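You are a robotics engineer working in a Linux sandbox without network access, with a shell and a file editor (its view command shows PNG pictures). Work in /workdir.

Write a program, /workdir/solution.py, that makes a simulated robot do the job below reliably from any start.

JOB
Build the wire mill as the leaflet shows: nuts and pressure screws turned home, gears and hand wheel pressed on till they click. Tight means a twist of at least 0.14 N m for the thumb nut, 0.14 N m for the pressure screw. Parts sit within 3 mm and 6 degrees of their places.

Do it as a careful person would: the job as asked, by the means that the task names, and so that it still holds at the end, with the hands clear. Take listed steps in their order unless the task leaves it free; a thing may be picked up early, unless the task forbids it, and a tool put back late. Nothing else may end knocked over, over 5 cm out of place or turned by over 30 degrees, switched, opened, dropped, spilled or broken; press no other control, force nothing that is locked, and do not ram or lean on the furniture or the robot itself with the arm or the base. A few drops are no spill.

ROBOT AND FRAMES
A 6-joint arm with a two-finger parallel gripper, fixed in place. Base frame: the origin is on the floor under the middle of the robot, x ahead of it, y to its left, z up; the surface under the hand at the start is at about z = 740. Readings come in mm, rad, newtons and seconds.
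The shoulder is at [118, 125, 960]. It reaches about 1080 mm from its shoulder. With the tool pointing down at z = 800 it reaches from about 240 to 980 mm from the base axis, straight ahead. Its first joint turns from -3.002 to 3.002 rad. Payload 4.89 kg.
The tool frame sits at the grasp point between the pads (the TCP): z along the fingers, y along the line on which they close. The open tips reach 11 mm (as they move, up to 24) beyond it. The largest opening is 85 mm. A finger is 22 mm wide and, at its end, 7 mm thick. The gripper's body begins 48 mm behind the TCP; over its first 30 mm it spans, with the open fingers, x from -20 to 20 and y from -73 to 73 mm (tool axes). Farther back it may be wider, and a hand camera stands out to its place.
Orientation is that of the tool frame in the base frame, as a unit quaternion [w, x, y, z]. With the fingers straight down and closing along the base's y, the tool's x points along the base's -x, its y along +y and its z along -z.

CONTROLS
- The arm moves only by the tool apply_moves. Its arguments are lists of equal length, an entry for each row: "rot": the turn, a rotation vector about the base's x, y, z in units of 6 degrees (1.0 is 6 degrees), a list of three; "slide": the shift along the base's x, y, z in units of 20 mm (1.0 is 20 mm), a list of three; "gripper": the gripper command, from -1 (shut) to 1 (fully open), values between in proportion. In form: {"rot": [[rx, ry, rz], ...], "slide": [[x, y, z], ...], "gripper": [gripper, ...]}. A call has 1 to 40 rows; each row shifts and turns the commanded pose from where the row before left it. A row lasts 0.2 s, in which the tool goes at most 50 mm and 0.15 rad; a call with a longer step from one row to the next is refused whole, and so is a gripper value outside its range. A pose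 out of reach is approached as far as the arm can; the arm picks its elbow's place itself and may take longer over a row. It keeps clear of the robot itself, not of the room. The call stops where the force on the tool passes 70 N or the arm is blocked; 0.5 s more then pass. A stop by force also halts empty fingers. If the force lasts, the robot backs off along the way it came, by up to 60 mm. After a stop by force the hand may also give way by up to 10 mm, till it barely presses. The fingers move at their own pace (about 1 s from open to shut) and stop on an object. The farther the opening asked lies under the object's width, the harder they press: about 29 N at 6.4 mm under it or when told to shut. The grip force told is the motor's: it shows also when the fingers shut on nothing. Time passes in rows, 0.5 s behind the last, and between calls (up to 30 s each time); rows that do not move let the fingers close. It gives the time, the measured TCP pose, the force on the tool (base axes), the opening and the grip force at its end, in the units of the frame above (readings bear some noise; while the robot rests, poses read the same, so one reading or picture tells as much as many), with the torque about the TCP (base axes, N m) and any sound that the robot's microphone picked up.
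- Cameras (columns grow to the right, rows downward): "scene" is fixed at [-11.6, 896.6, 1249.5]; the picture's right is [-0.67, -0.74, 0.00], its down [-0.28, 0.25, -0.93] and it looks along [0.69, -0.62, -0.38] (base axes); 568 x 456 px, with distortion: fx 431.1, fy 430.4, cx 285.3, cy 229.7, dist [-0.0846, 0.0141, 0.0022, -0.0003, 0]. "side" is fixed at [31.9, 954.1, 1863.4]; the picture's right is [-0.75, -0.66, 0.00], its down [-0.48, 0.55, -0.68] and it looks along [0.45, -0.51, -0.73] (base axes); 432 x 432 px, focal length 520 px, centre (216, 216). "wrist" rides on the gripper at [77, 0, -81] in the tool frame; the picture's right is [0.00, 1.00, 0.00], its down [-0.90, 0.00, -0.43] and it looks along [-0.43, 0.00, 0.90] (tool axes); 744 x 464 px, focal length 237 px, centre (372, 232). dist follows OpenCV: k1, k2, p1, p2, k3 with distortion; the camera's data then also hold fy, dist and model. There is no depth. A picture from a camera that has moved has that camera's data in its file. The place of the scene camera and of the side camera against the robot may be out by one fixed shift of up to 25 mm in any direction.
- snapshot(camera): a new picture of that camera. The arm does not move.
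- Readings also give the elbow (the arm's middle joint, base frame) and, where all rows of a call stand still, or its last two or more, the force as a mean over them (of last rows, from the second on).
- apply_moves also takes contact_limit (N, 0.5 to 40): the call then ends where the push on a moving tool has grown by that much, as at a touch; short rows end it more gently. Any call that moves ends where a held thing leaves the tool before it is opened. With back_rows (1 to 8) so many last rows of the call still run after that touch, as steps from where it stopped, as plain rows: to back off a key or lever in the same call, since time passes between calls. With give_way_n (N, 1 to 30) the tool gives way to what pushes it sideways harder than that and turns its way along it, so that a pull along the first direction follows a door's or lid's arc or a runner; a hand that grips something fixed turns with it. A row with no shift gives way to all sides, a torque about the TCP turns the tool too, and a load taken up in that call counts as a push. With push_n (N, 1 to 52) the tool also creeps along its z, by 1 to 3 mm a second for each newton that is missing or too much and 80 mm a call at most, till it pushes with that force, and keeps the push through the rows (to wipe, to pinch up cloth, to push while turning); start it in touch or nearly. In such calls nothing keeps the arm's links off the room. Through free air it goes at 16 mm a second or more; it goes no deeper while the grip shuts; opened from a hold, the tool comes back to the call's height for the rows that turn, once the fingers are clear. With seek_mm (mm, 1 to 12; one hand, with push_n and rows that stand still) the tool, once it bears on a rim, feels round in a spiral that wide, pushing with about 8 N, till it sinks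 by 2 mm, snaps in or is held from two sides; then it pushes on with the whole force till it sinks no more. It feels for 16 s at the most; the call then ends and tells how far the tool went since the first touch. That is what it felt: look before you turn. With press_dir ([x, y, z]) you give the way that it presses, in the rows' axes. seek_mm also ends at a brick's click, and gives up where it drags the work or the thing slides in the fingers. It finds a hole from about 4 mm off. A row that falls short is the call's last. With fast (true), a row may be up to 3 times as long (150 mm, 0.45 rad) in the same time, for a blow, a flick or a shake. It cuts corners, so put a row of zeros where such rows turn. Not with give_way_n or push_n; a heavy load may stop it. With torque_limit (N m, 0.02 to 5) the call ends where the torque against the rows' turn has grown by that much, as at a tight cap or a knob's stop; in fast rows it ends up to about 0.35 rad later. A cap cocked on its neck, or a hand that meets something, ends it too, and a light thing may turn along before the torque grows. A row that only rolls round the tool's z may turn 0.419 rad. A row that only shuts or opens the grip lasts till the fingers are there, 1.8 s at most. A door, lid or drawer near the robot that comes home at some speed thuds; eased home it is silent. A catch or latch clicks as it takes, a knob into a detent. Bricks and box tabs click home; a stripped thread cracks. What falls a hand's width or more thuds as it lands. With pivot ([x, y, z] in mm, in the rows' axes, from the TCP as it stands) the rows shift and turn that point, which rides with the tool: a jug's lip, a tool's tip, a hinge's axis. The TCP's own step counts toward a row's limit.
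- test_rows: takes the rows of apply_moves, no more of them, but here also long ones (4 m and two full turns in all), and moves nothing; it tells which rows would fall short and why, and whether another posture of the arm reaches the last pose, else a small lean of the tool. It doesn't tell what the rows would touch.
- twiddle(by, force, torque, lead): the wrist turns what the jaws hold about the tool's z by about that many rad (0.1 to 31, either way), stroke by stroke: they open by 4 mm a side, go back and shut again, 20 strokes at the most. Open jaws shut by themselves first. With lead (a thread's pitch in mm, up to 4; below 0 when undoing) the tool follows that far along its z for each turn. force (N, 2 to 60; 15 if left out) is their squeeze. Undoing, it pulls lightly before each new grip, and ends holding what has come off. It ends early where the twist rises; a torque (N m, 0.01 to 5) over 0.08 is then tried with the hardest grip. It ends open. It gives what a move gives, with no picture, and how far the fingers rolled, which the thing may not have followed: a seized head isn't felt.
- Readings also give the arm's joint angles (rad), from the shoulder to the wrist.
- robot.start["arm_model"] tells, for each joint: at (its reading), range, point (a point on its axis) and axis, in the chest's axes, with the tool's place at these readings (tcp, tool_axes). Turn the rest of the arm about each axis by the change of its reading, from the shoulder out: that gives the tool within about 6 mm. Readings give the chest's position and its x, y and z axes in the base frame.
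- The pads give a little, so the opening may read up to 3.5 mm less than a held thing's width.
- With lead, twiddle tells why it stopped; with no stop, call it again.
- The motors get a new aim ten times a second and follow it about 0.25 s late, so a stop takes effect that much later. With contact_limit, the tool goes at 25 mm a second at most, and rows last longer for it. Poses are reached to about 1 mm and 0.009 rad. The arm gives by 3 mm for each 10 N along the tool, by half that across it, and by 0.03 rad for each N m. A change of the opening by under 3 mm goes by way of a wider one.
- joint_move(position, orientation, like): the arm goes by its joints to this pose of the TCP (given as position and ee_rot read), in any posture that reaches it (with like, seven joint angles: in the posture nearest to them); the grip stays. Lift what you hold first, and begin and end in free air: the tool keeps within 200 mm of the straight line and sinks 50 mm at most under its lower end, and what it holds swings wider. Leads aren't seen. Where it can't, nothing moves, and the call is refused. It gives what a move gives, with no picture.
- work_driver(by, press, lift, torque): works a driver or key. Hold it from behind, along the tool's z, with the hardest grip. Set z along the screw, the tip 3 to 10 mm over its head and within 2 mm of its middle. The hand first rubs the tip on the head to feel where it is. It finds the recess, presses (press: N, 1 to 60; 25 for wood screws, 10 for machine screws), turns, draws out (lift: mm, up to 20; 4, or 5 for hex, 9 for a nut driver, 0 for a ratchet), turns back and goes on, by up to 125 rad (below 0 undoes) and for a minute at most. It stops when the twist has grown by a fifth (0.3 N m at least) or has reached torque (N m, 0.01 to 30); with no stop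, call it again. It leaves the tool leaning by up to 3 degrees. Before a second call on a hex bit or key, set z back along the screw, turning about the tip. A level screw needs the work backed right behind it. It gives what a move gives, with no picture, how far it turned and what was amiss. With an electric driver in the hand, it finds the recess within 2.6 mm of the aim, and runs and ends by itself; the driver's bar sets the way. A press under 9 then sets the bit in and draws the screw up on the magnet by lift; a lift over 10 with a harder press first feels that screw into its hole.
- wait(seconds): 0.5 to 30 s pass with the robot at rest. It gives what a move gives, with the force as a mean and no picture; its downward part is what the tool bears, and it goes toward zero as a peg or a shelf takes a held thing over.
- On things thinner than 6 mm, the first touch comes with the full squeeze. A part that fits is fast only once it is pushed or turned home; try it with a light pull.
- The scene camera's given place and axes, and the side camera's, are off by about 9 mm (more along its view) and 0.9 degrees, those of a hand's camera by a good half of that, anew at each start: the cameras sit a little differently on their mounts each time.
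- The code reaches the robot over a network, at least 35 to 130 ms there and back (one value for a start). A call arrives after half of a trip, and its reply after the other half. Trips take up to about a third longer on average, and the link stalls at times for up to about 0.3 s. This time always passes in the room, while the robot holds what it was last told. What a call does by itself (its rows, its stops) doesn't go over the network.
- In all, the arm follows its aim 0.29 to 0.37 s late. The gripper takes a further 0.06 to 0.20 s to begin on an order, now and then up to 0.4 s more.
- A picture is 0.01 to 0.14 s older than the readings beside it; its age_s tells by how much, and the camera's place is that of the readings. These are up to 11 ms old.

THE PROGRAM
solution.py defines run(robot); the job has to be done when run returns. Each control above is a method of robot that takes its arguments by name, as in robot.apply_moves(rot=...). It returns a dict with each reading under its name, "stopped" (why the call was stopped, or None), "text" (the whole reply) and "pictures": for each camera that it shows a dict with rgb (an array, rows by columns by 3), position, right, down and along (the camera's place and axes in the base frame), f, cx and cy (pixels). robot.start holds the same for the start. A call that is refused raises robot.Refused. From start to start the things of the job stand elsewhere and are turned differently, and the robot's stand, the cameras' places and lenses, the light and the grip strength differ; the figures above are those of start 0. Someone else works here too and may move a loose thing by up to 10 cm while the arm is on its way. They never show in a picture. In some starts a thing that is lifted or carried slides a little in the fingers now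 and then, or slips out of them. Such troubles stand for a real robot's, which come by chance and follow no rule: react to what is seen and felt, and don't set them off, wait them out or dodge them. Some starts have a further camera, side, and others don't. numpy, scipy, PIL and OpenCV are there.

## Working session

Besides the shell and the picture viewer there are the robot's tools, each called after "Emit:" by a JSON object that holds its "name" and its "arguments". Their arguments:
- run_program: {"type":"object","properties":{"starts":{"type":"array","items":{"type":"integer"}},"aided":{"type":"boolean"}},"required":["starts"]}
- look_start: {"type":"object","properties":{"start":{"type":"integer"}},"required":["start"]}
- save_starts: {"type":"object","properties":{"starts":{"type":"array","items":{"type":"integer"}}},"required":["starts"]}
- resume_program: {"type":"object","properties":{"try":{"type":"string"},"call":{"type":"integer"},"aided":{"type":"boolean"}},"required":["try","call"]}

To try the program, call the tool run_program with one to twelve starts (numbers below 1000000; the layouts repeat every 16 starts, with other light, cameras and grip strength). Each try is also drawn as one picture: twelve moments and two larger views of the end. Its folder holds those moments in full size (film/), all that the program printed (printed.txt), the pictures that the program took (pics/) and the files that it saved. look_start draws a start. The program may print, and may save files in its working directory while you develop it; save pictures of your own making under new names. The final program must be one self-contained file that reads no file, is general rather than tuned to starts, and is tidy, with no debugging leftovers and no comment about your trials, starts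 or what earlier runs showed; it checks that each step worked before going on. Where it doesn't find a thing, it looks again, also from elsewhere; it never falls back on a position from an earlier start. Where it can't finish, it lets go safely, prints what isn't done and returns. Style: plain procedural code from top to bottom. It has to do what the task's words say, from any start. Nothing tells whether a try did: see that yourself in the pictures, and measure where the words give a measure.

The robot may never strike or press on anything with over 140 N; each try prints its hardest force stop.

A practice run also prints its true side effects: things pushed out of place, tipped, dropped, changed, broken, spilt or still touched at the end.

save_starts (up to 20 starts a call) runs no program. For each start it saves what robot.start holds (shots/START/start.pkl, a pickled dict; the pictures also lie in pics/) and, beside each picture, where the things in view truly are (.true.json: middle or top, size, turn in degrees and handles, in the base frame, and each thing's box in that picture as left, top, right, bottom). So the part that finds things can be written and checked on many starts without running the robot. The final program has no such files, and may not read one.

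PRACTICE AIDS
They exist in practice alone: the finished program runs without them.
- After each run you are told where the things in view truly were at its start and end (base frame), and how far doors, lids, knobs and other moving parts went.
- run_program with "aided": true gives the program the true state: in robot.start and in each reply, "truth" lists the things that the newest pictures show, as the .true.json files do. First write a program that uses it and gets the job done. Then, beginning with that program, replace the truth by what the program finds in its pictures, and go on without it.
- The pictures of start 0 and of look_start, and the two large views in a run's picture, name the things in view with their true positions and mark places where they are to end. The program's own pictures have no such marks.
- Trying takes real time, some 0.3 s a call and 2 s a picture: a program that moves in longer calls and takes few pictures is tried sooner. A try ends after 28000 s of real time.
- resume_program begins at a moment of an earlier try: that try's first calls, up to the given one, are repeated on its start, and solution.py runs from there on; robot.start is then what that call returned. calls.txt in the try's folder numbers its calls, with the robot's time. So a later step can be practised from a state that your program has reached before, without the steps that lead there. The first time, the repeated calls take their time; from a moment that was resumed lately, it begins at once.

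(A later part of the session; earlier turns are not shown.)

Emit:
{"name": "run_program", "arguments": {"starts": [12,28,44,60,76,92,108,124,140,156,172,188], "aided": true}}

```text
start 12: the program ran to its end; ended at 69 s after 60 calls; force stops 0; side effects: none; picture: runs/023_start12/film.png
truly, at the start (base frame, mm): bronze bearing middle [1087.0, -112.0, 754.0], turned -165.0 degrees; bronze bearing middle [816.0, 96.0, 754.0], turned -70.0 degrees; red spring block middle [825.0, -14.0, 768.0], turned -59.0 degrees; red spring block middle [504.0, -210.0, 756.0], turned 60.0 degrees; black pressure block middle [950.0, -48.0, 763.0], turned 98.0 degrees; black pressure block middle [887.0, -273.0, 763.0], turned 9.0 degrees; grooved roll middle [907.0, 92.0, 772.0], turned -45.0 degrees; plain roll middle [964.0, 50.0, 772.0], turned -45.0 degrees; top plate middle [1071.0, -24.0, 777.0], turned -129.0 degrees; brass pinion middle [488.0, -437.0, 759.0], turned 98.0 degrees; black steel gear middle [520.0, -287.0, 767.0], turned -45.0 degrees; white nylon gear middle [478.0, -330.0, 767.0], turned -45.0 degrees; hand wheel middle [616.0, -314.0, 788.0], turned 135.0 degrees; thumb nut middle [799.0, -89.0, 759.0], turned -86.0 degrees; pressure screw middle [439.0, -281.0, 763.0], turned 143.0 degrees; thumb nut middle [855.0, -65.0, 759.0], turned 98.0 degrees
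truly, at the end (base frame, mm): bronze bearing middle [1087.0, -112.0, 754.0], turned -165.0 degrees; bronze bearing middle [816.0, 96.0, 754.0], turned -70.0 degrees; red spring block middle [825.0, -14.0, 768.0], turned -59.0 degrees; red spring block middle [504.0, -210.0, 756.0], turned 60.0 degrees; black pressure block middle [950.0, -48.0, 763.0], turned 98.0 degrees; black pressure block middle [887.0, -273.0, 763.0], turned 9.0 degrees; grooved roll middle [907.0, 92.0, 772.0], turned -45.0 degrees; plain roll middle [964.0, 50.0, 772.0], turned -45.0 degrees; top plate middle [1071.0, -24.0, 777.0], turned -129.0 degrees; brass pinion middle [488.0, -437.0, 759.0], turned 98.0 degrees; black steel gear middle [520.0, -287.0, 767.0], turned -45.0 degrees; white nylon gear middle [478.0, -330.0, 767.0], turned -45.0 degrees; hand wheel middle [616.0, -314.0, 788.0], turned 135.0 degrees; thumb nut middle [799.0, -89.0, 759.0], turned -86.0 degrees; pressure screw middle [439.0, -281.0, 763.0], turned 143.0 degrees; thumb nut middle [855.0, -65.0, 759.0], turned 98.0 degrees

start 28: the program ran to its end; ended at 82 s after 66 calls; force stops 0; side effects: none; picture: runs/023_start28/film.png
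truly, at the start (base frame, mm): bronze bearing middle [1087.0, -112.0, 754.0], turned -165.0 degrees; bronze bearing middle [816.0, 97.0, 754.0], turned -70.0 degrees; red spring block middle [825.0, -13.0, 768.0], turned -59.0 degrees; red spring block middle [504.0, -210.0, 756.0], turned 60.0 degrees; black pressure block middle [950.0, -48.0, 763.0], turned 98.0 degrees; black pressure block middle [887.0, -273.0, 763.0], turned 9.0 degrees; grooved roll middle [907.0, 93.0, 772.0], turned -45.0 degrees; plain roll middle [964.0, 51.0, 772.0], turned -45.0 degrees; top plate middle [1071.0, -23.0, 777.0], turned -129.0 degrees; brass pinion middle [488.0, -437.0, 759.0], turned 98.0 degrees; black steel gear middle [520.0, -287.0, 767.0], turned -45.0 degrees; white nylon gear middle [478.0, -330.0, 767.0], turned -45.0 degrees; hand wheel middle [616.0, -314.0, 788.0], turned 135.0 degrees; thumb nut middle [799.0, -89.0, 759.0], turned -86.0 degrees; pressure screw middle [439.0, -281.0, 763.0], turned 143.0 degrees; thumb nut middle [855.0, -64.0, 759.0], turned 98.0 degrees
truly, at the end (base frame, mm): bronze bearing middle [1087.0, -112.0, 754.0], turned -165.0 degrees; bronze bearing middle [816.0, 97.0, 754.0], turned -70.0 degrees; red spring block middle [825.0, -13.0, 768.0], turned -59.0 degrees; red spring block middle [504.0, -210.0, 756.0], turned 60.0 degrees; black pressure block middle [950.0, -48.0, 763.0], turned 98.0 degrees; black pressure block middle [887.0, -273.0, 763.0], turned 9.0 degrees; grooved roll middle [907.0, 93.0, 772.0], turned -45.0 degrees; plain roll middle [964.0, 51.0, 772.0], turned -45.0 degrees; top plate middle [1071.0, -23.0, 777.0], turned -129.0 degrees; brass pinion middle [488.0, -437.0, 759.0], turned 98.0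 degrees; black steel gear middle [520.0, -287.0, 767.0], turned -45.0 degrees; white nylon gear middle [478.0, -330.0, 767.0], turned -45.0 degrees; hand wheel middle [616.0, -314.0, 788.0], turned 135.0 degrees; thumb nut middle [799.0, -89.0, 759.0], turned -86.0 degrees; pressure screw middle [439.0, -281.0, 763.0], turned 143.0 degrees; thumb nut middle [855.0, -64.0, 759.0], turned 98.0 degrees

start 44: the program ran to its end; ended at 52 s after 43 calls; force stops 0; side effects: none; picture: runs/023_start44/film.png
truly, at the start (base frame, mm): bronze bearing middle [1087.0, -112.0, 754.0], turned -165.0 degrees; bronze bearing middle [816.0, 97.0, 754.0], turned -70.0 degrees; red spring block middle [825.0, -13.0, 768.0], turned -59.0 degrees; red spring block middle [504.0, -210.0, 756.0], turned 60.0 degrees; black pressure block middle [950.0, -48.0, 763.0], turned 98.0 degrees; black pressure block middle [887.0, -273.0, 763.0], turned 9.0 degrees; grooved roll middle [907.0, 93.0, 772.0], turned -45.0 degrees; plain roll middle [964.0, 51.0, 772.0], turned -45.0 degrees; top plate middle [1071.0, -23.0, 777.0], turned -129.0 degrees; brass pinion middle [488.0, -437.0, 759.0], turned 98.0 degrees; black steel gear middle [520.0, -287.0, 767.0], turned -45.0 degrees; white nylon gear middle [478.0, -330.0, 767.0], turned -45.0 degrees; hand wheel middle [616.0, -314.0, 788.0], turned 135.0 degrees; thumb nut middle [799.0, -89.0, 759.0], turned -86.0 degrees; pressure screw middle [439.0, -281.0, 763.0], turned 143.0 degrees; thumb nut middle [855.0, -64.0, 759.0], turned 98.0 degrees
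truly, at the end (base frame, mm): bronze bearing middle [1087.0, -112.0, 754.0], turned -165.0 degrees; bronze bearing middle [816.0, 97.0, 754.0], turned -70.0 degrees; red spring block middle [825.0, -13.0, 768.0], turned -59.0 degrees; red spring block middle [504.0, -210.0, 756.0], turned 60.0 degrees; black pressure block middle [950.0, -48.0, 763.0], turned 98.0 degrees; black pressure block middle [887.0, -273.0, 763.0], turned 9.0 degrees; grooved roll middle [907.0, 93.0, 772.0], turned -45.0 degrees; plain roll middle [964.0, 51.0, 772.0], turned -45.0 degrees; top plate middle [1071.0, -23.0, 777.0], turned -129.0 degrees; brass pinion middle [488.0, -437.0, 759.0], turned 98.0 degrees; black steel gear middle [520.0, -287.0, 767.0], turned -45.0 degrees; white nylon gear middle [478.0, -330.0, 767.0], turned -45.0 degrees; hand wheel middle [616.0, -314.0, 788.0], turned 135.0 degrees; thumb nut middle [799.0, -89.0, 759.0], turned -86.0 degrees; pressure screw middle [439.0, -281.0, 763.0], turned 143.0 degrees; thumb nut middle [855.0, -64.0, 759.0], turned 98.0 degrees

start 60: the program ran to its end; ended at 32 s after 26 calls; force stops 0; side effects: none; picture: runs/023_start60/film.png
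truly, at the start (base frame, mm): bronze bearing middle [1087.0, -112.0, 754.0], turned -165.0 degrees; bronze bearing middle [816.0, 97.0, 754.0], turned -70.0 degrees; red spring block middle [825.0, -13.0, 768.0], turned -59.0 degrees; red spring block middle [504.0, -210.0, 756.0], turned 60.0 degrees; black pressure block middle [950.0, -48.0, 763.0], turned 98.0 degrees; black pressure block middle [887.0, -273.0, 763.0], turned 9.0 degrees; grooved roll middle [907.0, 93.0, 772.0], turned -45.0 degrees; plain roll middle [964.0, 51.0, 772.0], turned -45.0 degrees; top plate middle [1071.0, -23.0, 777.0], turned -129.0 degrees; brass pinion middle [488.0, -437.0, 759.0], turned 98.0 degrees; black steel gear middle [520.0, -287.0, 767.0], turned -45.0 degrees; white nylon gear middle [478.0, -330.0, 767.0], turned -45.0 degrees; hand wheel middle [616.0, -314.0, 788.0], turned 135.0 degrees; thumb nut middle [799.0, -89.0, 759.0], turned -86.0 degrees; pressure screw middle [439.0, -281.0, 763.0], turned 143.0 degrees; thumb nut middle [855.0, -64.0, 759.0], turned 98.0 degrees
truly, at the end (base frame, mm): bronze bearing middle [1087.0, -112.0, 754.0], turned -165.0 degrees; bronze bearing middle [816.0, 97.0, 754.0], turned -70.0 degrees; red spring block middle [825.0, -13.0, 768.0], turned -59.0 degrees; red spring block middle [504.0, -210.0, 756.0], turned 60.0 degrees; black pressure block middle [950.0, -48.0, 763.0], turned 98.0 degrees; black pressure block middle [887.0, -273.0, 763.0], turned 9.0 degrees; grooved roll middle [907.0, 93.0, 772.0], turned -45.0 degrees; plain roll middle [964.0, 51.0, 772.0], turned -45.0 degrees; top plate middle [1071.0, -23.0, 777.0], turned -129.0 degrees; brass pinion middle [488.0, -437.0, 759.0], turned 98.0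 degrees; black steel gear middle [520.0, -287.0, 767.0], turned -45.0 degrees; white nylon gear middle [478.0, -330.0, 767.0], turned -45.0 degrees; hand wheel middle [616.0, -314.0, 788.0], turned 135.0 degrees; thumb nut middle [799.0, -89.0, 759.0], turned -86.0 degrees; pressure screw middle [439.0, -281.0, 763.0], turned 143.0 degrees; thumb nut middle [855.0, -64.0, 759.0], turned 98.0 degrees

start 76: the program ran to its end; ended at 36 s after 28 calls; force stops 0; side effects: none; picture: runs/023_start76/film.png
truly, at the start (base frame, mm): bronze bearing middle [1087.0, -112.0, 754.0], turned -165.0 degrees; bronze bearing middle [816.0, 97.0, 754.0], turned -70.0 degrees; red spring block middle [825.0, -13.0, 768.0], turned -59.0 degrees; red spring block middle [504.0, -210.0, 756.0], turned 60.0 degrees; black pressure block middle [950.0, -48.0, 763.0], turned 98.0 degrees; black pressure block middle [887.0, -273.0, 763.0], turned 9.0 degrees; grooved roll middle [907.0, 93.0, 772.0], turned -45.0 degrees; plain roll middle [964.0, 51.0, 772.0], turned -45.0 degrees; top plate middle [1071.0, -23.0, 777.0], turned -129.0 degrees; brass pinion middle [488.0, -437.0, 759.0], turned 98.0 degrees; black steel gear middle [520.0, -287.0, 767.0], turned -45.0 degrees; white nylon gear middle [478.0, -330.0, 767.0], turned -45.0 degrees; hand wheel middle [616.0, -314.0, 788.0], turned 135.0 degrees; thumb nut middle [799.0, -89.0, 759.0], turned -86.0 degrees; pressure screw middle [439.0, -281.0, 763.0], turned 143.0 degrees; thumb nut middle [855.0, -64.0, 759.0], turned 98.0 degrees
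truly, at the end (base frame, mm): bronze bearing middle [1087.0, -112.0, 754.0], turned -165.0 degrees; bronze bearing middle [816.0, 97.0, 754.0], turned -70.0 degrees; red spring block middle [825.0, -13.0, 768.0], turned -59.0 degrees; red spring block middle [504.0, -210.0, 756.0], turned 60.0 degrees; black pressure block middle [950.0, -48.0, 763.0], turned 98.0 degrees; black pressure block middle [887.0, -273.0, 763.0], turned 9.0 degrees; grooved roll middle [907.0, 93.0, 772.0], turned -45.0 degrees; plain roll middle [964.0, 51.0, 772.0], turned -45.0 degrees; top plate middle [1071.0, -23.0, 777.0], turned -129.0 degrees; brass pinion middle [488.0, -437.0, 759.0], turned 98.0 degrees; black steel gear middle [520.0, -287.0, 767.0], turned -45.0 degrees; white nylon gear middle [478.0, -330.0, 767.0], turned -45.0 degrees; hand wheel middle [616.0, -314.0, 788.0], turned 135.0 degrees; thumb nut middle [799.0, -89.0, 759.0], turned -86.0 degrees; pressure screw middle [439.0, -281.0, 763.0], turned 143.0 degrees; thumb nut middle [855.0, -64.0, 759.0], turned 98.0 degrees

start 92: the program ran to its end; ended at 41 s after 35 calls; force stops 0; side effects: none; picture: runs/023_start92/film.png
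truly, at the start (base frame, mm): bronze bearing middle [1087.0, -112.0, 754.0], turned -165.0 degrees; bronze bearing middle [816.0, 97.0, 754.0], turned -70.0 degrees; red spring block middle [825.0, -13.0, 768.0], turned -59.0 degrees; red spring block middle [504.0, -210.0, 756.0], turned 60.0 degrees; black pressure block middle [950.0, -48.0, 763.0], turned 98.0 degrees; black pressure block middle [887.0, -273.0, 763.0], turned 9.0 degrees; grooved roll middle [907.0, 93.0, 772.0], turned -45.0 degrees; plain roll middle [964.0, 51.0, 772.0], turned -45.0 degrees; top plate middle [1071.0, -23.0, 777.0], turned -129.0 degrees; brass pinion middle [488.0, -437.0, 759.0], turned 98.0 degrees; black steel gear middle [520.0, -287.0, 767.0], turned -45.0 degrees; white nylon gear middle [478.0, -330.0, 767.0], turned -45.0 degrees; hand wheel middle [616.0, -314.0, 788.0], turned 135.0 degrees; thumb nut middle [799.0, -89.0, 759.0], turned -86.0 degrees; pressure screw middle [439.0, -281.0, 763.0], turned 143.0 degrees; thumb nut middle [855.0, -64.0, 759.0], turned 98.0 degrees
truly, at the end (base frame, mm): bronze bearing middle [1087.0, -112.0, 754.0], turned -165.0 degrees; bronze bearing middle [816.0, 97.0, 754.0], turned -70.0 degrees; red spring block middle [825.0, -13.0, 768.0], turned -59.0 degrees; red spring block middle [504.0, -210.0, 756.0], turned 60.0 degrees; black pressure block middle [950.0, -48.0, 763.0], turned 98.0 degrees; black pressure block middle [887.0, -273.0, 763.0], turned 9.0 degrees; grooved roll middle [907.0, 93.0, 772.0], turned -45.0 degrees; plain roll middle [964.0, 51.0, 772.0], turned -45.0 degrees; top plate middle [1071.0, -23.0, 777.0], turned -129.0 degrees; brass pinion middle [488.0, -437.0, 759.0], turned 98.0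 degrees; black steel gear middle [520.0, -287.0, 767.0], turned -45.0 degrees; white nylon gear middle [478.0, -330.0, 767.0], turned -45.0 degrees; hand wheel middle [616.0, -314.0, 788.0], turned 135.0 degrees; thumb nut middle [799.0, -89.0, 759.0], turned -86.0 degrees; pressure screw middle [439.0, -281.0, 763.0], turned 143.0 degrees; thumb nut middle [855.0, -64.0, 759.0], turned 98.0 degrees

start 108: the program ran to its end; ended at 165 s after 139 calls; force stops 0; side effects: none; picture: runs/023_start108/film.png
truly, at the start (base frame, mm): bronze bearing middle [1087.0, -112.0, 754.0], turned -165.0 degrees; bronze bearing middle [816.0, 96.0, 754.0], turned -70.0 degrees; red spring block middle [825.0, -14.0, 768.0], turned -59.0 degrees; red spring block middle [504.0, -210.0, 756.0], turned 60.0 degrees; black pressure block middle [950.0, -48.0, 763.0], turned 98.0 degrees; black pressure block middle [887.0, -273.0, 763.0], turned 9.0 degrees; grooved roll middle [907.0, 92.0, 772.0], turned -45.0 degrees; plain roll middle [964.0, 50.0, 772.0], turned -45.0 degrees; top plate middle [1071.0, -24.0, 777.0], turned -129.0 degrees; brass pinion middle [488.0, -437.0, 759.0], turned 98.0 degrees; black steel gear middle [520.0, -287.0, 767.0], turned -45.0 degrees; white nylon gear middle [478.0, -330.0, 767.0], turned -45.0 degrees; hand wheel middle [616.0, -314.0, 788.0], turned 135.0 degrees; thumb nut middle [799.0, -89.0, 759.0], turned -86.0 degrees; pressure screw middle [439.0, -281.0, 763.0], turned 143.0 degrees; thumb nut middle [855.0, -65.0, 759.0], turned 98.0 degrees
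truly, at the end (base frame, mm): bronze bearing middle [1087.0, -112.0, 754.0], turned -165.0 degrees; bronze bearing middle [816.0, 96.0, 754.0], turned -70.0 degrees; red spring block middle [825.0, -14.0, 768.0], turned -59.0 degrees; red spring block middle [504.0, -210.0, 756.0], turned 60.0 degrees; black pressure block middle [950.0, -48.0, 763.0], turned 98.0 degrees; black pressure block middle [887.0, -273.0, 763.0], turned 9.0 degrees; grooved roll middle [907.0, 92.0, 772.0], turned -45.0 degrees; plain roll middle [964.0, 50.0, 772.0], turned -45.0 degrees; top plate middle [1071.0, -24.0, 777.0], turned -129.0 degrees; brass pinion middle [488.0, -437.0, 759.0], turned 98.0 degrees; black steel gear middle [520.0, -287.0, 767.0], turned -45.0 degrees; white nylon gear middle [478.0, -330.0, 767.0], turned -45.0 degrees; hand wheel middle [616.0, -314.0, 788.0], turned 135.0 degrees; thumb nut middle [799.0, -89.0, 759.0], turned -86.0 degrees; pressure screw middle [439.0, -281.0, 763.0], turned 143.0 degrees; thumb nut middle [855.0, -65.0, 759.0], turned 98.0 degrees

start 124: the program ran to its end; ended at 31 s after 23 calls; force stops 0; side effects: none; picture: runs/023_start124/film.png
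truly, at the start (base frame, mm): bronze bearing middle [1087.0, -112.0, 754.0], turned -165.0 degrees; bronze bearing middle [816.0, 97.0, 754.0], turned -70.0 degrees; red spring block middle [825.0, -13.0, 768.0], turned -59.0 degrees; red spring block middle [504.0, -210.0, 756.0], turned 60.0 degrees; black pressure block middle [950.0, -48.0, 763.0], turned 98.0 degrees; black pressure block middle [887.0, -273.0, 763.0], turned 9.0 degrees; grooved roll middle [907.0, 93.0, 772.0], turned -45.0 degrees; plain roll middle [964.0, 51.0, 772.0], turned -45.0 degrees; top plate middle [1071.0, -23.0, 777.0], turned -129.0 degrees; brass pinion middle [488.0, -437.0, 759.0], turned 98.0 degrees; black steel gear middle [520.0, -287.0, 767.0], turned -45.0 degrees; white nylon gear middle [478.0, -330.0, 767.0], turned -45.0 degrees; hand wheel middle [616.0, -314.0, 788.0], turned 135.0 degrees; thumb nut middle [799.0, -89.0, 759.0], turned -86.0 degrees; pressure screw middle [439.0, -281.0, 763.0], turned 143.0 degrees; thumb nut middle [855.0, -64.0, 759.0], turned 98.0 degrees
truly, at the end (base frame, mm): bronze bearing middle [1087.0, -112.0, 754.0], turned -165.0 degrees; bronze bearing middle [816.0, 97.0, 754.0], turned -70.0 degrees; red spring block middle [825.0, -13.0, 768.0], turned -59.0 degrees; red spring block middle [504.0, -210.0, 756.0], turned 60.0 degrees; black pressure block middle [950.0, -48.0, 763.0], turned 98.0 degrees; black pressure block middle [887.0, -273.0, 763.0], turned 9.0 degrees; grooved roll middle [907.0, 93.0, 772.0], turned -45.0 degrees; plain roll middle [964.0, 51.0, 772.0], turned -45.0 degrees; top plate middle [1071.0, -23.0, 777.0], turned -129.0 degrees; brass pinion middle [488.0, -437.0, 759.0], turned 98.0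 degrees; black steel gear middle [520.0, -287.0, 767.0], turned -45.0 degrees; white nylon gear middle [478.0, -330.0, 767.0], turned -45.0 degrees; hand wheel middle [616.0, -314.0, 788.0], turned 135.0 degrees; thumb nut middle [799.0, -89.0, 759.0], turned -86.0 degrees; pressure screw middle [439.0, -281.0, 763.0], turned 143.0 degrees; thumb nut middle [855.0, -64.0, 759.0], turned 98.0 degrees

start 140: the program ran to its end; ended at 126 s after 108 calls; force stops 0; side effects: none; picture: runs/023_start140/film.png
truly, at the start (base frame, mm): bronze bearing middle [1087.0, -112.0, 754.0], turned -165.0 degrees; bronze bearing middle [816.0, 97.0, 754.0], turned -70.0 degrees; red spring block middle [825.0, -13.0, 768.0], turned -59.0 degrees; red spring block middle [504.0, -210.0, 756.0], turned 60.0 degrees; black pressure block middle [950.0, -48.0, 763.0], turned 98.0 degrees; black pressure block middle [887.0, -273.0, 763.0], turned 9.0 degrees; grooved roll middle [907.0, 93.0, 772.0], turned -45.0 degrees; plain roll middle [964.0, 51.0, 772.0], turned -45.0 degrees; top plate middle [1071.0, -23.0, 777.0], turned -129.0 degrees; brass pinion middle [488.0, -437.0, 759.0], turned 98.0 degrees; black steel gear middle [520.0, -287.0, 767.0], turned -45.0 degrees; white nylon gear middle [478.0, -330.0, 767.0], turned -45.0 degrees; hand wheel middle [616.0, -314.0, 788.0], turned 135.0 degrees; thumb nut middle [799.0, -89.0, 759.0], turned -86.0 degrees; pressure screw middle [439.0, -281.0, 763.0], turned 143.0 degrees; thumb nut middle [855.0, -64.0, 759.0], turned 98.0 degrees
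truly, at the end (base frame, mm): bronze bearing middle [1087.0, -112.0, 754.0], turned -165.0 degrees; bronze bearing middle [816.0, 97.0, 754.0], turned -70.0 degrees; red spring block middle [825.0, -13.0, 768.0], turned -59.0 degrees; red spring block middle [504.0, -210.0, 756.0], turned 60.0 degrees; black pressure block middle [950.0, -48.0, 763.0], turned 98.0 degrees; black pressure block middle [887.0, -273.0, 763.0], turned 9.0 degrees; grooved roll middle [907.0, 93.0, 772.0], turned -45.0 degrees; plain roll middle [964.0, 51.0, 772.0], turned -45.0 degrees; top plate middle [1071.0, -23.0, 777.0], turned -129.0 degrees; brass pinion middle [488.0, -437.0, 759.0], turned 98.0 degrees; black steel gear middle [520.0, -287.0, 767.0], turned -45.0 degrees; white nylon gear middle [478.0, -330.0, 767.0], turned -45.0 degrees; hand wheel middle [616.0, -314.0, 788.0], turned 135.0 degrees; thumb nut middle [799.0, -89.0, 759.0], turned -86.0 degrees; pressure screw middle [439.0, -281.0, 763.0], turned 143.0 degrees; thumb nut middle [855.0, -64.0, 759.0], turned 98.0 degrees

start 156: the program ran to its end; ended at 86 s after 73 calls; force stops 0; side effects: none; picture: runs/023_start156/film.png
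truly, at the start (base frame, mm): bronze bearing middle [1087.0, -112.0, 754.0], turned -165.0 degrees; bronze bearing middle [816.0, 96.0, 754.0], turned -70.0 degrees; red spring block middle [825.0, -14.0, 768.0], turned -59.0 degrees; red spring block middle [504.0, -210.0, 756.0], turned 60.0 degrees; black pressure block middle [950.0, -48.0, 763.0], turned 98.0 degrees; black pressure block middle [887.0, -273.0, 763.0], turned 9.0 degrees; grooved roll middle [907.0, 92.0, 772.0], turned -45.0 degrees; plain roll middle [964.0, 50.0, 772.0], turned -45.0 degrees; top plate middle [1071.0, -24.0, 777.0], turned -129.0 degrees; brass pinion middle [488.0, -437.0, 759.0], turned 98.0 degrees; black steel gear middle [520.0, -287.0, 767.0], turned -45.0 degrees; white nylon gear middle [478.0, -330.0, 767.0], turned -45.0 degrees; hand wheel middle [616.0, -314.0, 788.0], turned 135.0 degrees; thumb nut middle [799.0, -89.0, 759.0], turned -86.0 degrees; pressure screw middle [439.0, -281.0, 763.0], turned 143.0 degrees; thumb nut middle [855.0, -65.0, 759.0], turned 98.0 degrees
truly, at the end (base frame, mm): bronze bearing middle [1087.0, -112.0, 754.0], turned -165.0 degrees; bronze bearing middle [816.0, 96.0, 754.0], turned -70.0 degrees; red spring block middle [825.0, -14.0, 768.0], turned -59.0 degrees; red spring block middle [504.0, -210.0, 756.0], turned 60.0 degrees; black pressure block middle [950.0, -48.0, 763.0], turned 98.0 degrees; black pressure block middle [887.0, -273.0, 763.0], turned 9.0 degrees; grooved roll middle [907.0, 92.0, 772.0], turned -45.0 degrees; plain roll middle [964.0, 50.0, 772.0], turned -45.0 degrees; top plate middle [1071.0, -24.0, 777.0], turned -129.0 degrees; brass pinion middle [488.0, -437.0, 759.0], turned 98.0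 degrees; black steel gear middle [520.0, -287.0, 767.0], turned -45.0 degrees; white nylon gear middle [478.0, -330.0, 767.0], turned -45.0 degrees; hand wheel middle [616.0, -314.0, 788.0], turned 135.0 degrees; thumb nut middle [799.0, -89.0, 759.0], turned -86.0 degrees; pressure screw middle [439.0, -281.0, 763.0], turned 143.0 degrees; thumb nut middle [855.0, -65.0, 759.0], turned 98.0 degrees

start 172: the program ran to its end; ended at 30 s after 22 calls; force stops 0; side effects: none; picture: runs/023_start172/film.png
truly, at the start (base frame, mm): bronze bearing middle [1087.0, -112.0, 754.0], turned -165.0 degrees; bronze bearing middle [816.0, 96.0, 754.0], turned -70.0 degrees; red spring block middle [825.0, -14.0, 768.0], turned -59.0 degrees; red spring block middle [504.0, -210.0, 756.0], turned 60.0 degrees; black pressure block middle [950.0, -48.0, 763.0], turned 98.0 degrees; black pressure block middle [887.0, -273.0, 763.0], turned 9.0 degrees; grooved roll middle [907.0, 92.0, 772.0], turned -45.0 degrees; plain roll middle [964.0, 50.0, 772.0], turned -45.0 degrees; top plate middle [1071.0, -24.0, 777.0], turned -129.0 degrees; brass pinion middle [488.0, -437.0, 759.0], turned 98.0 degrees; black steel gear middle [520.0, -287.0, 767.0], turned -45.0 degrees; white nylon gear middle [478.0, -330.0, 767.0], turned -45.0 degrees; hand wheel middle [616.0, -314.0, 788.0], turned 135.0 degrees; thumb nut middle [799.0, -89.0, 759.0], turned -86.0 degrees; pressure screw middle [439.0, -281.0, 763.0], turned 143.0 degrees; thumb nut middle [855.0, -65.0, 759.0], turned 98.0 degrees
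truly, at the end (base frame, mm): bronze bearing middle [1087.0, -112.0, 754.0], turned -165.0 degrees; bronze bearing middle [816.0, 96.0, 754.0], turned -70.0 degrees; red spring block middle [825.0, -14.0, 768.0], turned -59.0 degrees; red spring block middle [504.0, -210.0, 756.0], turned 60.0 degrees; black pressure block middle [950.0, -48.0, 763.0], turned 98.0 degrees; black pressure block middle [887.0, -273.0, 763.0], turned 9.0 degrees; grooved roll middle [907.0, 92.0, 772.0], turned -45.0 degrees; plain roll middle [964.0, 50.0, 772.0], turned -45.0 degrees; top plate middle [1071.0, -24.0, 777.0], turned -129.0 degrees; brass pinion middle [488.0, -437.0, 759.0], turned 98.0 degrees; black steel gear middle [520.0, -287.0, 767.0], turned -45.0 degrees; white nylon gear middle [478.0, -330.0, 767.0], turned -45.0 degrees; hand wheel middle [616.0, -314.0, 788.0], turned 135.0 degrees; thumb nut middle [799.0, -89.0, 759.0], turned -86.0 degrees; pressure screw middle [439.0, -281.0, 763.0], turned 143.0 degrees; thumb nut middle [855.0, -65.0, 759.0], turned 98.0 degrees

start 188: the program ran to its end; ended at 48 s after 36 calls; force stops 0; side effects: none; picture: runs/023_start188/film.png
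truly, at the start (base frame, mm): bronze bearing middle [1087.0, -112.0, 754.0], turned -165.0 degrees; bronze bearing middle [816.0, 96.0, 754.0], turned -70.0 degrees; red spring block middle [825.0, -14.0, 768.0], turned -59.0 degrees; red spring block middle [504.0, -210.0, 756.0], turned 60.0 degrees; black pressure block middle [950.0, -48.0, 763.0], turned 98.0 degrees; black pressure block middle [887.0, -273.0, 763.0], turned 9.0 degrees; grooved roll middle [907.0, 92.0, 772.0], turned -45.0 degrees; plain roll middle [964.0, 50.0, 772.0], turned -45.0 degrees; top plate middle [1071.0, -24.0, 777.0], turned -129.0 degrees; brass pinion middle [488.0, -437.0, 759.0], turned 98.0 degrees; black steel gear middle [520.0, -287.0, 767.0], turned -45.0 degrees; white nylon gear middle [478.0, -330.0, 767.0], turned -45.0 degrees; hand wheel middle [616.0, -314.0, 788.0], turned 135.0 degrees; thumb nut middle [799.0, -89.0, 759.0], turned -86.0 degrees; pressure screw middle [439.0, -281.0, 763.0], turned 143.0 degrees; thumb nut middle [855.0, -65.0, 759.0], turned 98.0 degrees
truly, at the end (base frame, mm): bronze bearing middle [1087.0, -112.0, 754.0], turned -165.0 degrees; bronze bearing middle [816.0, 96.0, 754.0], turned -70.0 degrees; red spring block middle [825.0, -14.0, 768.0], turned -59.0 degrees; red spring block middle [504.0, -210.0, 756.0], turned 60.0 degrees; black pressure block middle [950.0, -48.0, 763.0], turned 98.0 degrees; black pressure block middle [887.0, -273.0, 763.0], turned 9.0 degrees; grooved roll middle [907.0, 92.0, 772.0], turned -45.0 degrees; plain roll middle [964.0, 50.0, 772.0], turned -45.0 degrees; top plate middle [1071.0, -24.0, 777.0], turned -129.0 degrees; brass pinion middle [488.0, -437.0, 759.0], turned 98.0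 degrees; black steel gear middle [520.0, -287.0, 767.0], turned -45.0 degrees; white nylon gear middle [478.0, -330.0, 767.0], turned -45.0 degrees; hand wheel middle [616.0, -314.0, 788.0], turned 135.0 degrees; thumb nut middle [799.0, -89.0, 759.0], turned -86.0 degrees; pressure screw middle [439.0, -281.0, 763.0], turned 143.0 degrees; thumb nut middle [855.0, -65.0, 759.0], turned 98.0 degrees
```

```bash
cd /workdir && ls runs | tail -30 && cat tmp/probe.py && cat tmp/t65.py && cat tmp/t66.py
```

```text
020_start72
020_start73
020_start74
020_start75
021_start64
021_start68
022_start76
022_start77
022_start78
022_start79
022_start80
022_start81
022_start82
022_start83
022_start84
022_start85
022_start86
022_start87
023_start108
023_start12
023_start124
023_start140
023_start156
023_start172
023_start188
023_start28
023_start44
023_start60
023_start76
023_start92

def run(robot):
    import pickle,os
    k=int(os.getcwd().split('start')[-1])//16
    S.robot, S.reply, S.mount = robot, robot.start, np.eye(4)
    S.mill=pickle.load(open('/workdir/tmp/cal.pkl','rb'))[12][0]
    S.back_wall, S.side_wall = np.inf, -np.inf
    S.things, S.failed, S.held, S.asked, S.heard = [], [], None, 40, ""
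    measure_arm(robot.start); take(robot.start)
    P=[[(0,0),(-30,0),(-55,0)],[(30,0),(60,0),(-45,0)],[(-15,0),(-65,0)],[(-75,0)],[(-88,0)],[(0,25),(0,42)],[(0,-30),(0,-70),(0,-130)],[(0,55)],
       [(127,-20),(127,0),(127,-40)],[(95,-20),(155,-20)],[(-40,30)],[(-40,-40),(-55,-50)]][k%12]
    stud=np.array([-21,-42,136.]); out=[]
    base=apply(inv(S.mill),S.arm.base); d=unit((stud-base)*(1,1,0)); yaw=np.degrees(np.arctan2(d[1],d[0]))
    for n_,a in P:
        T=pose((100,200,250),hand(yaw,62))
        for _ in range(30):
            L=apply(inv(S.mill),np.array(joints(T[None]).links)+S.arm.base)[:,:,0]
            n=unit(L[2,0]-L[2,1]); o=np.cross(n,Z); T[:3,:3]=hand(np.degrees(np.arctan2(o[1],o[0])),62)
            T[:3,3]+=0.6*(stud-n_*n-a*o+(150 if n_>80 or a<-60 else 100)*Z-L[3,0])
        up=shifted(S.tool,(330-S.tool[2,3])*Z)
        follow(rows_to([up,shifted(T,(330-T[2,3])*Z),T]))
        hit=False
        while not hit and S.tool[2,3]>T[2,3]-(125 if n_>80 or a<-60 else 95):
            st=follow([shifted(S.tool,-1.5*Z),shifted(S.tool,-3*Z)]); hit=bool(st) or 'leant' in S.reply['text']
            out.append((n_,a,S.tool.copy(),hit,S.reply['text'] if hit else ''))
        pickle.dump(out,open('probe.pkl','wb'))
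        follow(rows_to([shifted(S.tool,40*Z)],10)); follow([S.tool]*2)
exec(open('/workdir/dev.py').read())
import re
def local(U,pts):
    L=apply(inv(S.mill),np.array(joints(U[None]).links)+S.arm.base)[:,:,0]
    n=unit(L[2,0]-L[2,1]); o=L[3,0]; f=unit(L[3,1]-o); w=np.cross(n,f)
    q=(pts-o)@np.c_[n,f,w]
    best=[]
    for a,b in L[2:]:
        u=np.clip((pts-a)@(b-a)/((b-a)@(b-a)),0,1); D=np.linalg.norm(a+u[:,None]*(b-a)-pts,axis=1); i=D.argmin(); best.append((round(D[i]),q[i].round().tolist(),pts[i].round().tolist()))
    c=np.hypot(q[:,1],q[:,2]); k=(q[:,0]>-75)&(q[:,0]<60)
    i=np.flatnonzero(k)[c[k].argmin()] if k.any() else 0
    return best,('cyl',round(c[i]),round(q[i,0]))
for run in ('017_start28','018_start40','019_start56','014_start10'):
    measure_arm(start_of(int(run.split('start')[1])%16))
    R=open(f'runs/{run}/replies.txt').read().split('\n'); i=[j for j,l in enumerate(R) if 'leant' in l][0]
    call=int(R[i].split()[0][1:]); p=np.array(json.loads(re.search(r' p(\[.*?\])',R[i]).group(1))); p0=np.array(json.loads(re.search(r' p(\[.*?\])',R[i-1]).group(1)))
    n=max(int(m.group(2)) for m in re.finditer(r'#(\d+) p(\d+) ',open(f'runs/{run}/log.txt').read()) if int(m.group(1))<=call)
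    try: replay(run,n)
    except Exception as e: print(run,e); continue
    pts=np.vstack([apply(t.pose,t.shape.skin) for t in S.things if t.pose is not None and t.name!='leaflet'])
    print(run,desc(S.tool),len(built()))
    for q in (p0,p): print('  ',q,*local(pose(q,S.tool[:3,:3]),pts))
world(12); st=start_of(12); measure_arm(st)
T=pose([40.4,190.4,59.],np.c_[[0.69,0.16,0.71],np.cross([0.69,0.16,-0.71],[0.69,0.16,0.71]),[0.69,0.16,-0.71]])
for d in (30,44,58): print(d,*local(T@pose(d*Z),FRAME.skin))
exec(open('/workdir/dev.py').read())
import re
rows=[]
def local(U,pts):
    L=apply(inv(S.mill),np.array(joints(U[None]).links)+S.arm.base)[:,:,0]
    n=unit(L[2,0]-L[2,1]); o=L[3,0]; f=unit(L[3,1]-o); w=np.cross(n,f); e=unit(L[1,0]-L[1,1])
    return np.c_[(pts-o)@np.c_[n,f,w],(pts-o)@e,(pts-o)@np.cross(n,e)]
for d in sorted(glob.glob('runs/01[5-9]_start*')+glob.glob('runs/02[01]_start*')):
    if not os.path.exists(d+'/st') or 'leant' in open(d+'/replies.txt').read(): continue
    k=int(d.split('start')[1]); measure_arm(start_of(k%16)); log=open(d+'/log.txt').read()
    gr={int(m.group(1)) for m in re.finditer(r' p(\d+) gripped',log)}
    for f in glob.glob(d+'/st/p*.pkl'):
        n=int(f.split('/p')[-1][:-4])
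        if n<16: continue
        s=pickle.load(open(f,'rb')); S.mill=s['mill']
        sh=lambda nm: FRAME if nm=='frame' else KINDS.get(nm)
        pts=[apply(T,sh(nm).skin[::3]) for nm,T,b in s['things'] if T is not None and sh(nm) and (b or nm in('hand wheel','pressure screw','top plate'))]
        for U in [s['tool']]+([s['tool']@pose(58*Z)] if n in gr else []):
            c=apply(U,(0,0,-242)); P=np.vstack(pts+[grid(260,12,[0])+c*(1,1,0)+(0,0,TABLE)])
            q=local(U,P); m=(np.hypot(q[:,1],q[:,2])<100)&(q[:,0]>-110)&(q[:,0]<210)
            if m.any(): rows.append(np.c_[q[m],np.full(m.sum(),k),np.full(m.sum(),n),np.full(m.sum(),int(d[5:8])),P[m,2]])
R=np.vstack(rows); np.save('tmp/near.npy',R); print(R.shape)
r=np.hypot(R[:,1],R[:,2])
for a in range(-110,210,15):
    m=np.flatnonzero((R[:,0]>=a)&(R[:,0]<a+15))
    if len(m):
        seen=set(); o=[]
        for i in m[r[m].argsort()]:
            if (R[i,5]%16,) not in seen and len(o)<3: seen.add((R[i,5]%16,)); o.append(f'{r[i]:.0f}(f{R[i,1]:.0f} w{R[i,2]:.0f} e{R[i,3]:.0f} {R[i,7]:.0f}/{R[i,5]:.0f} p{R[i,6]:.0f} z{R[i,8]:.0f})')
        print(a,*o)
```

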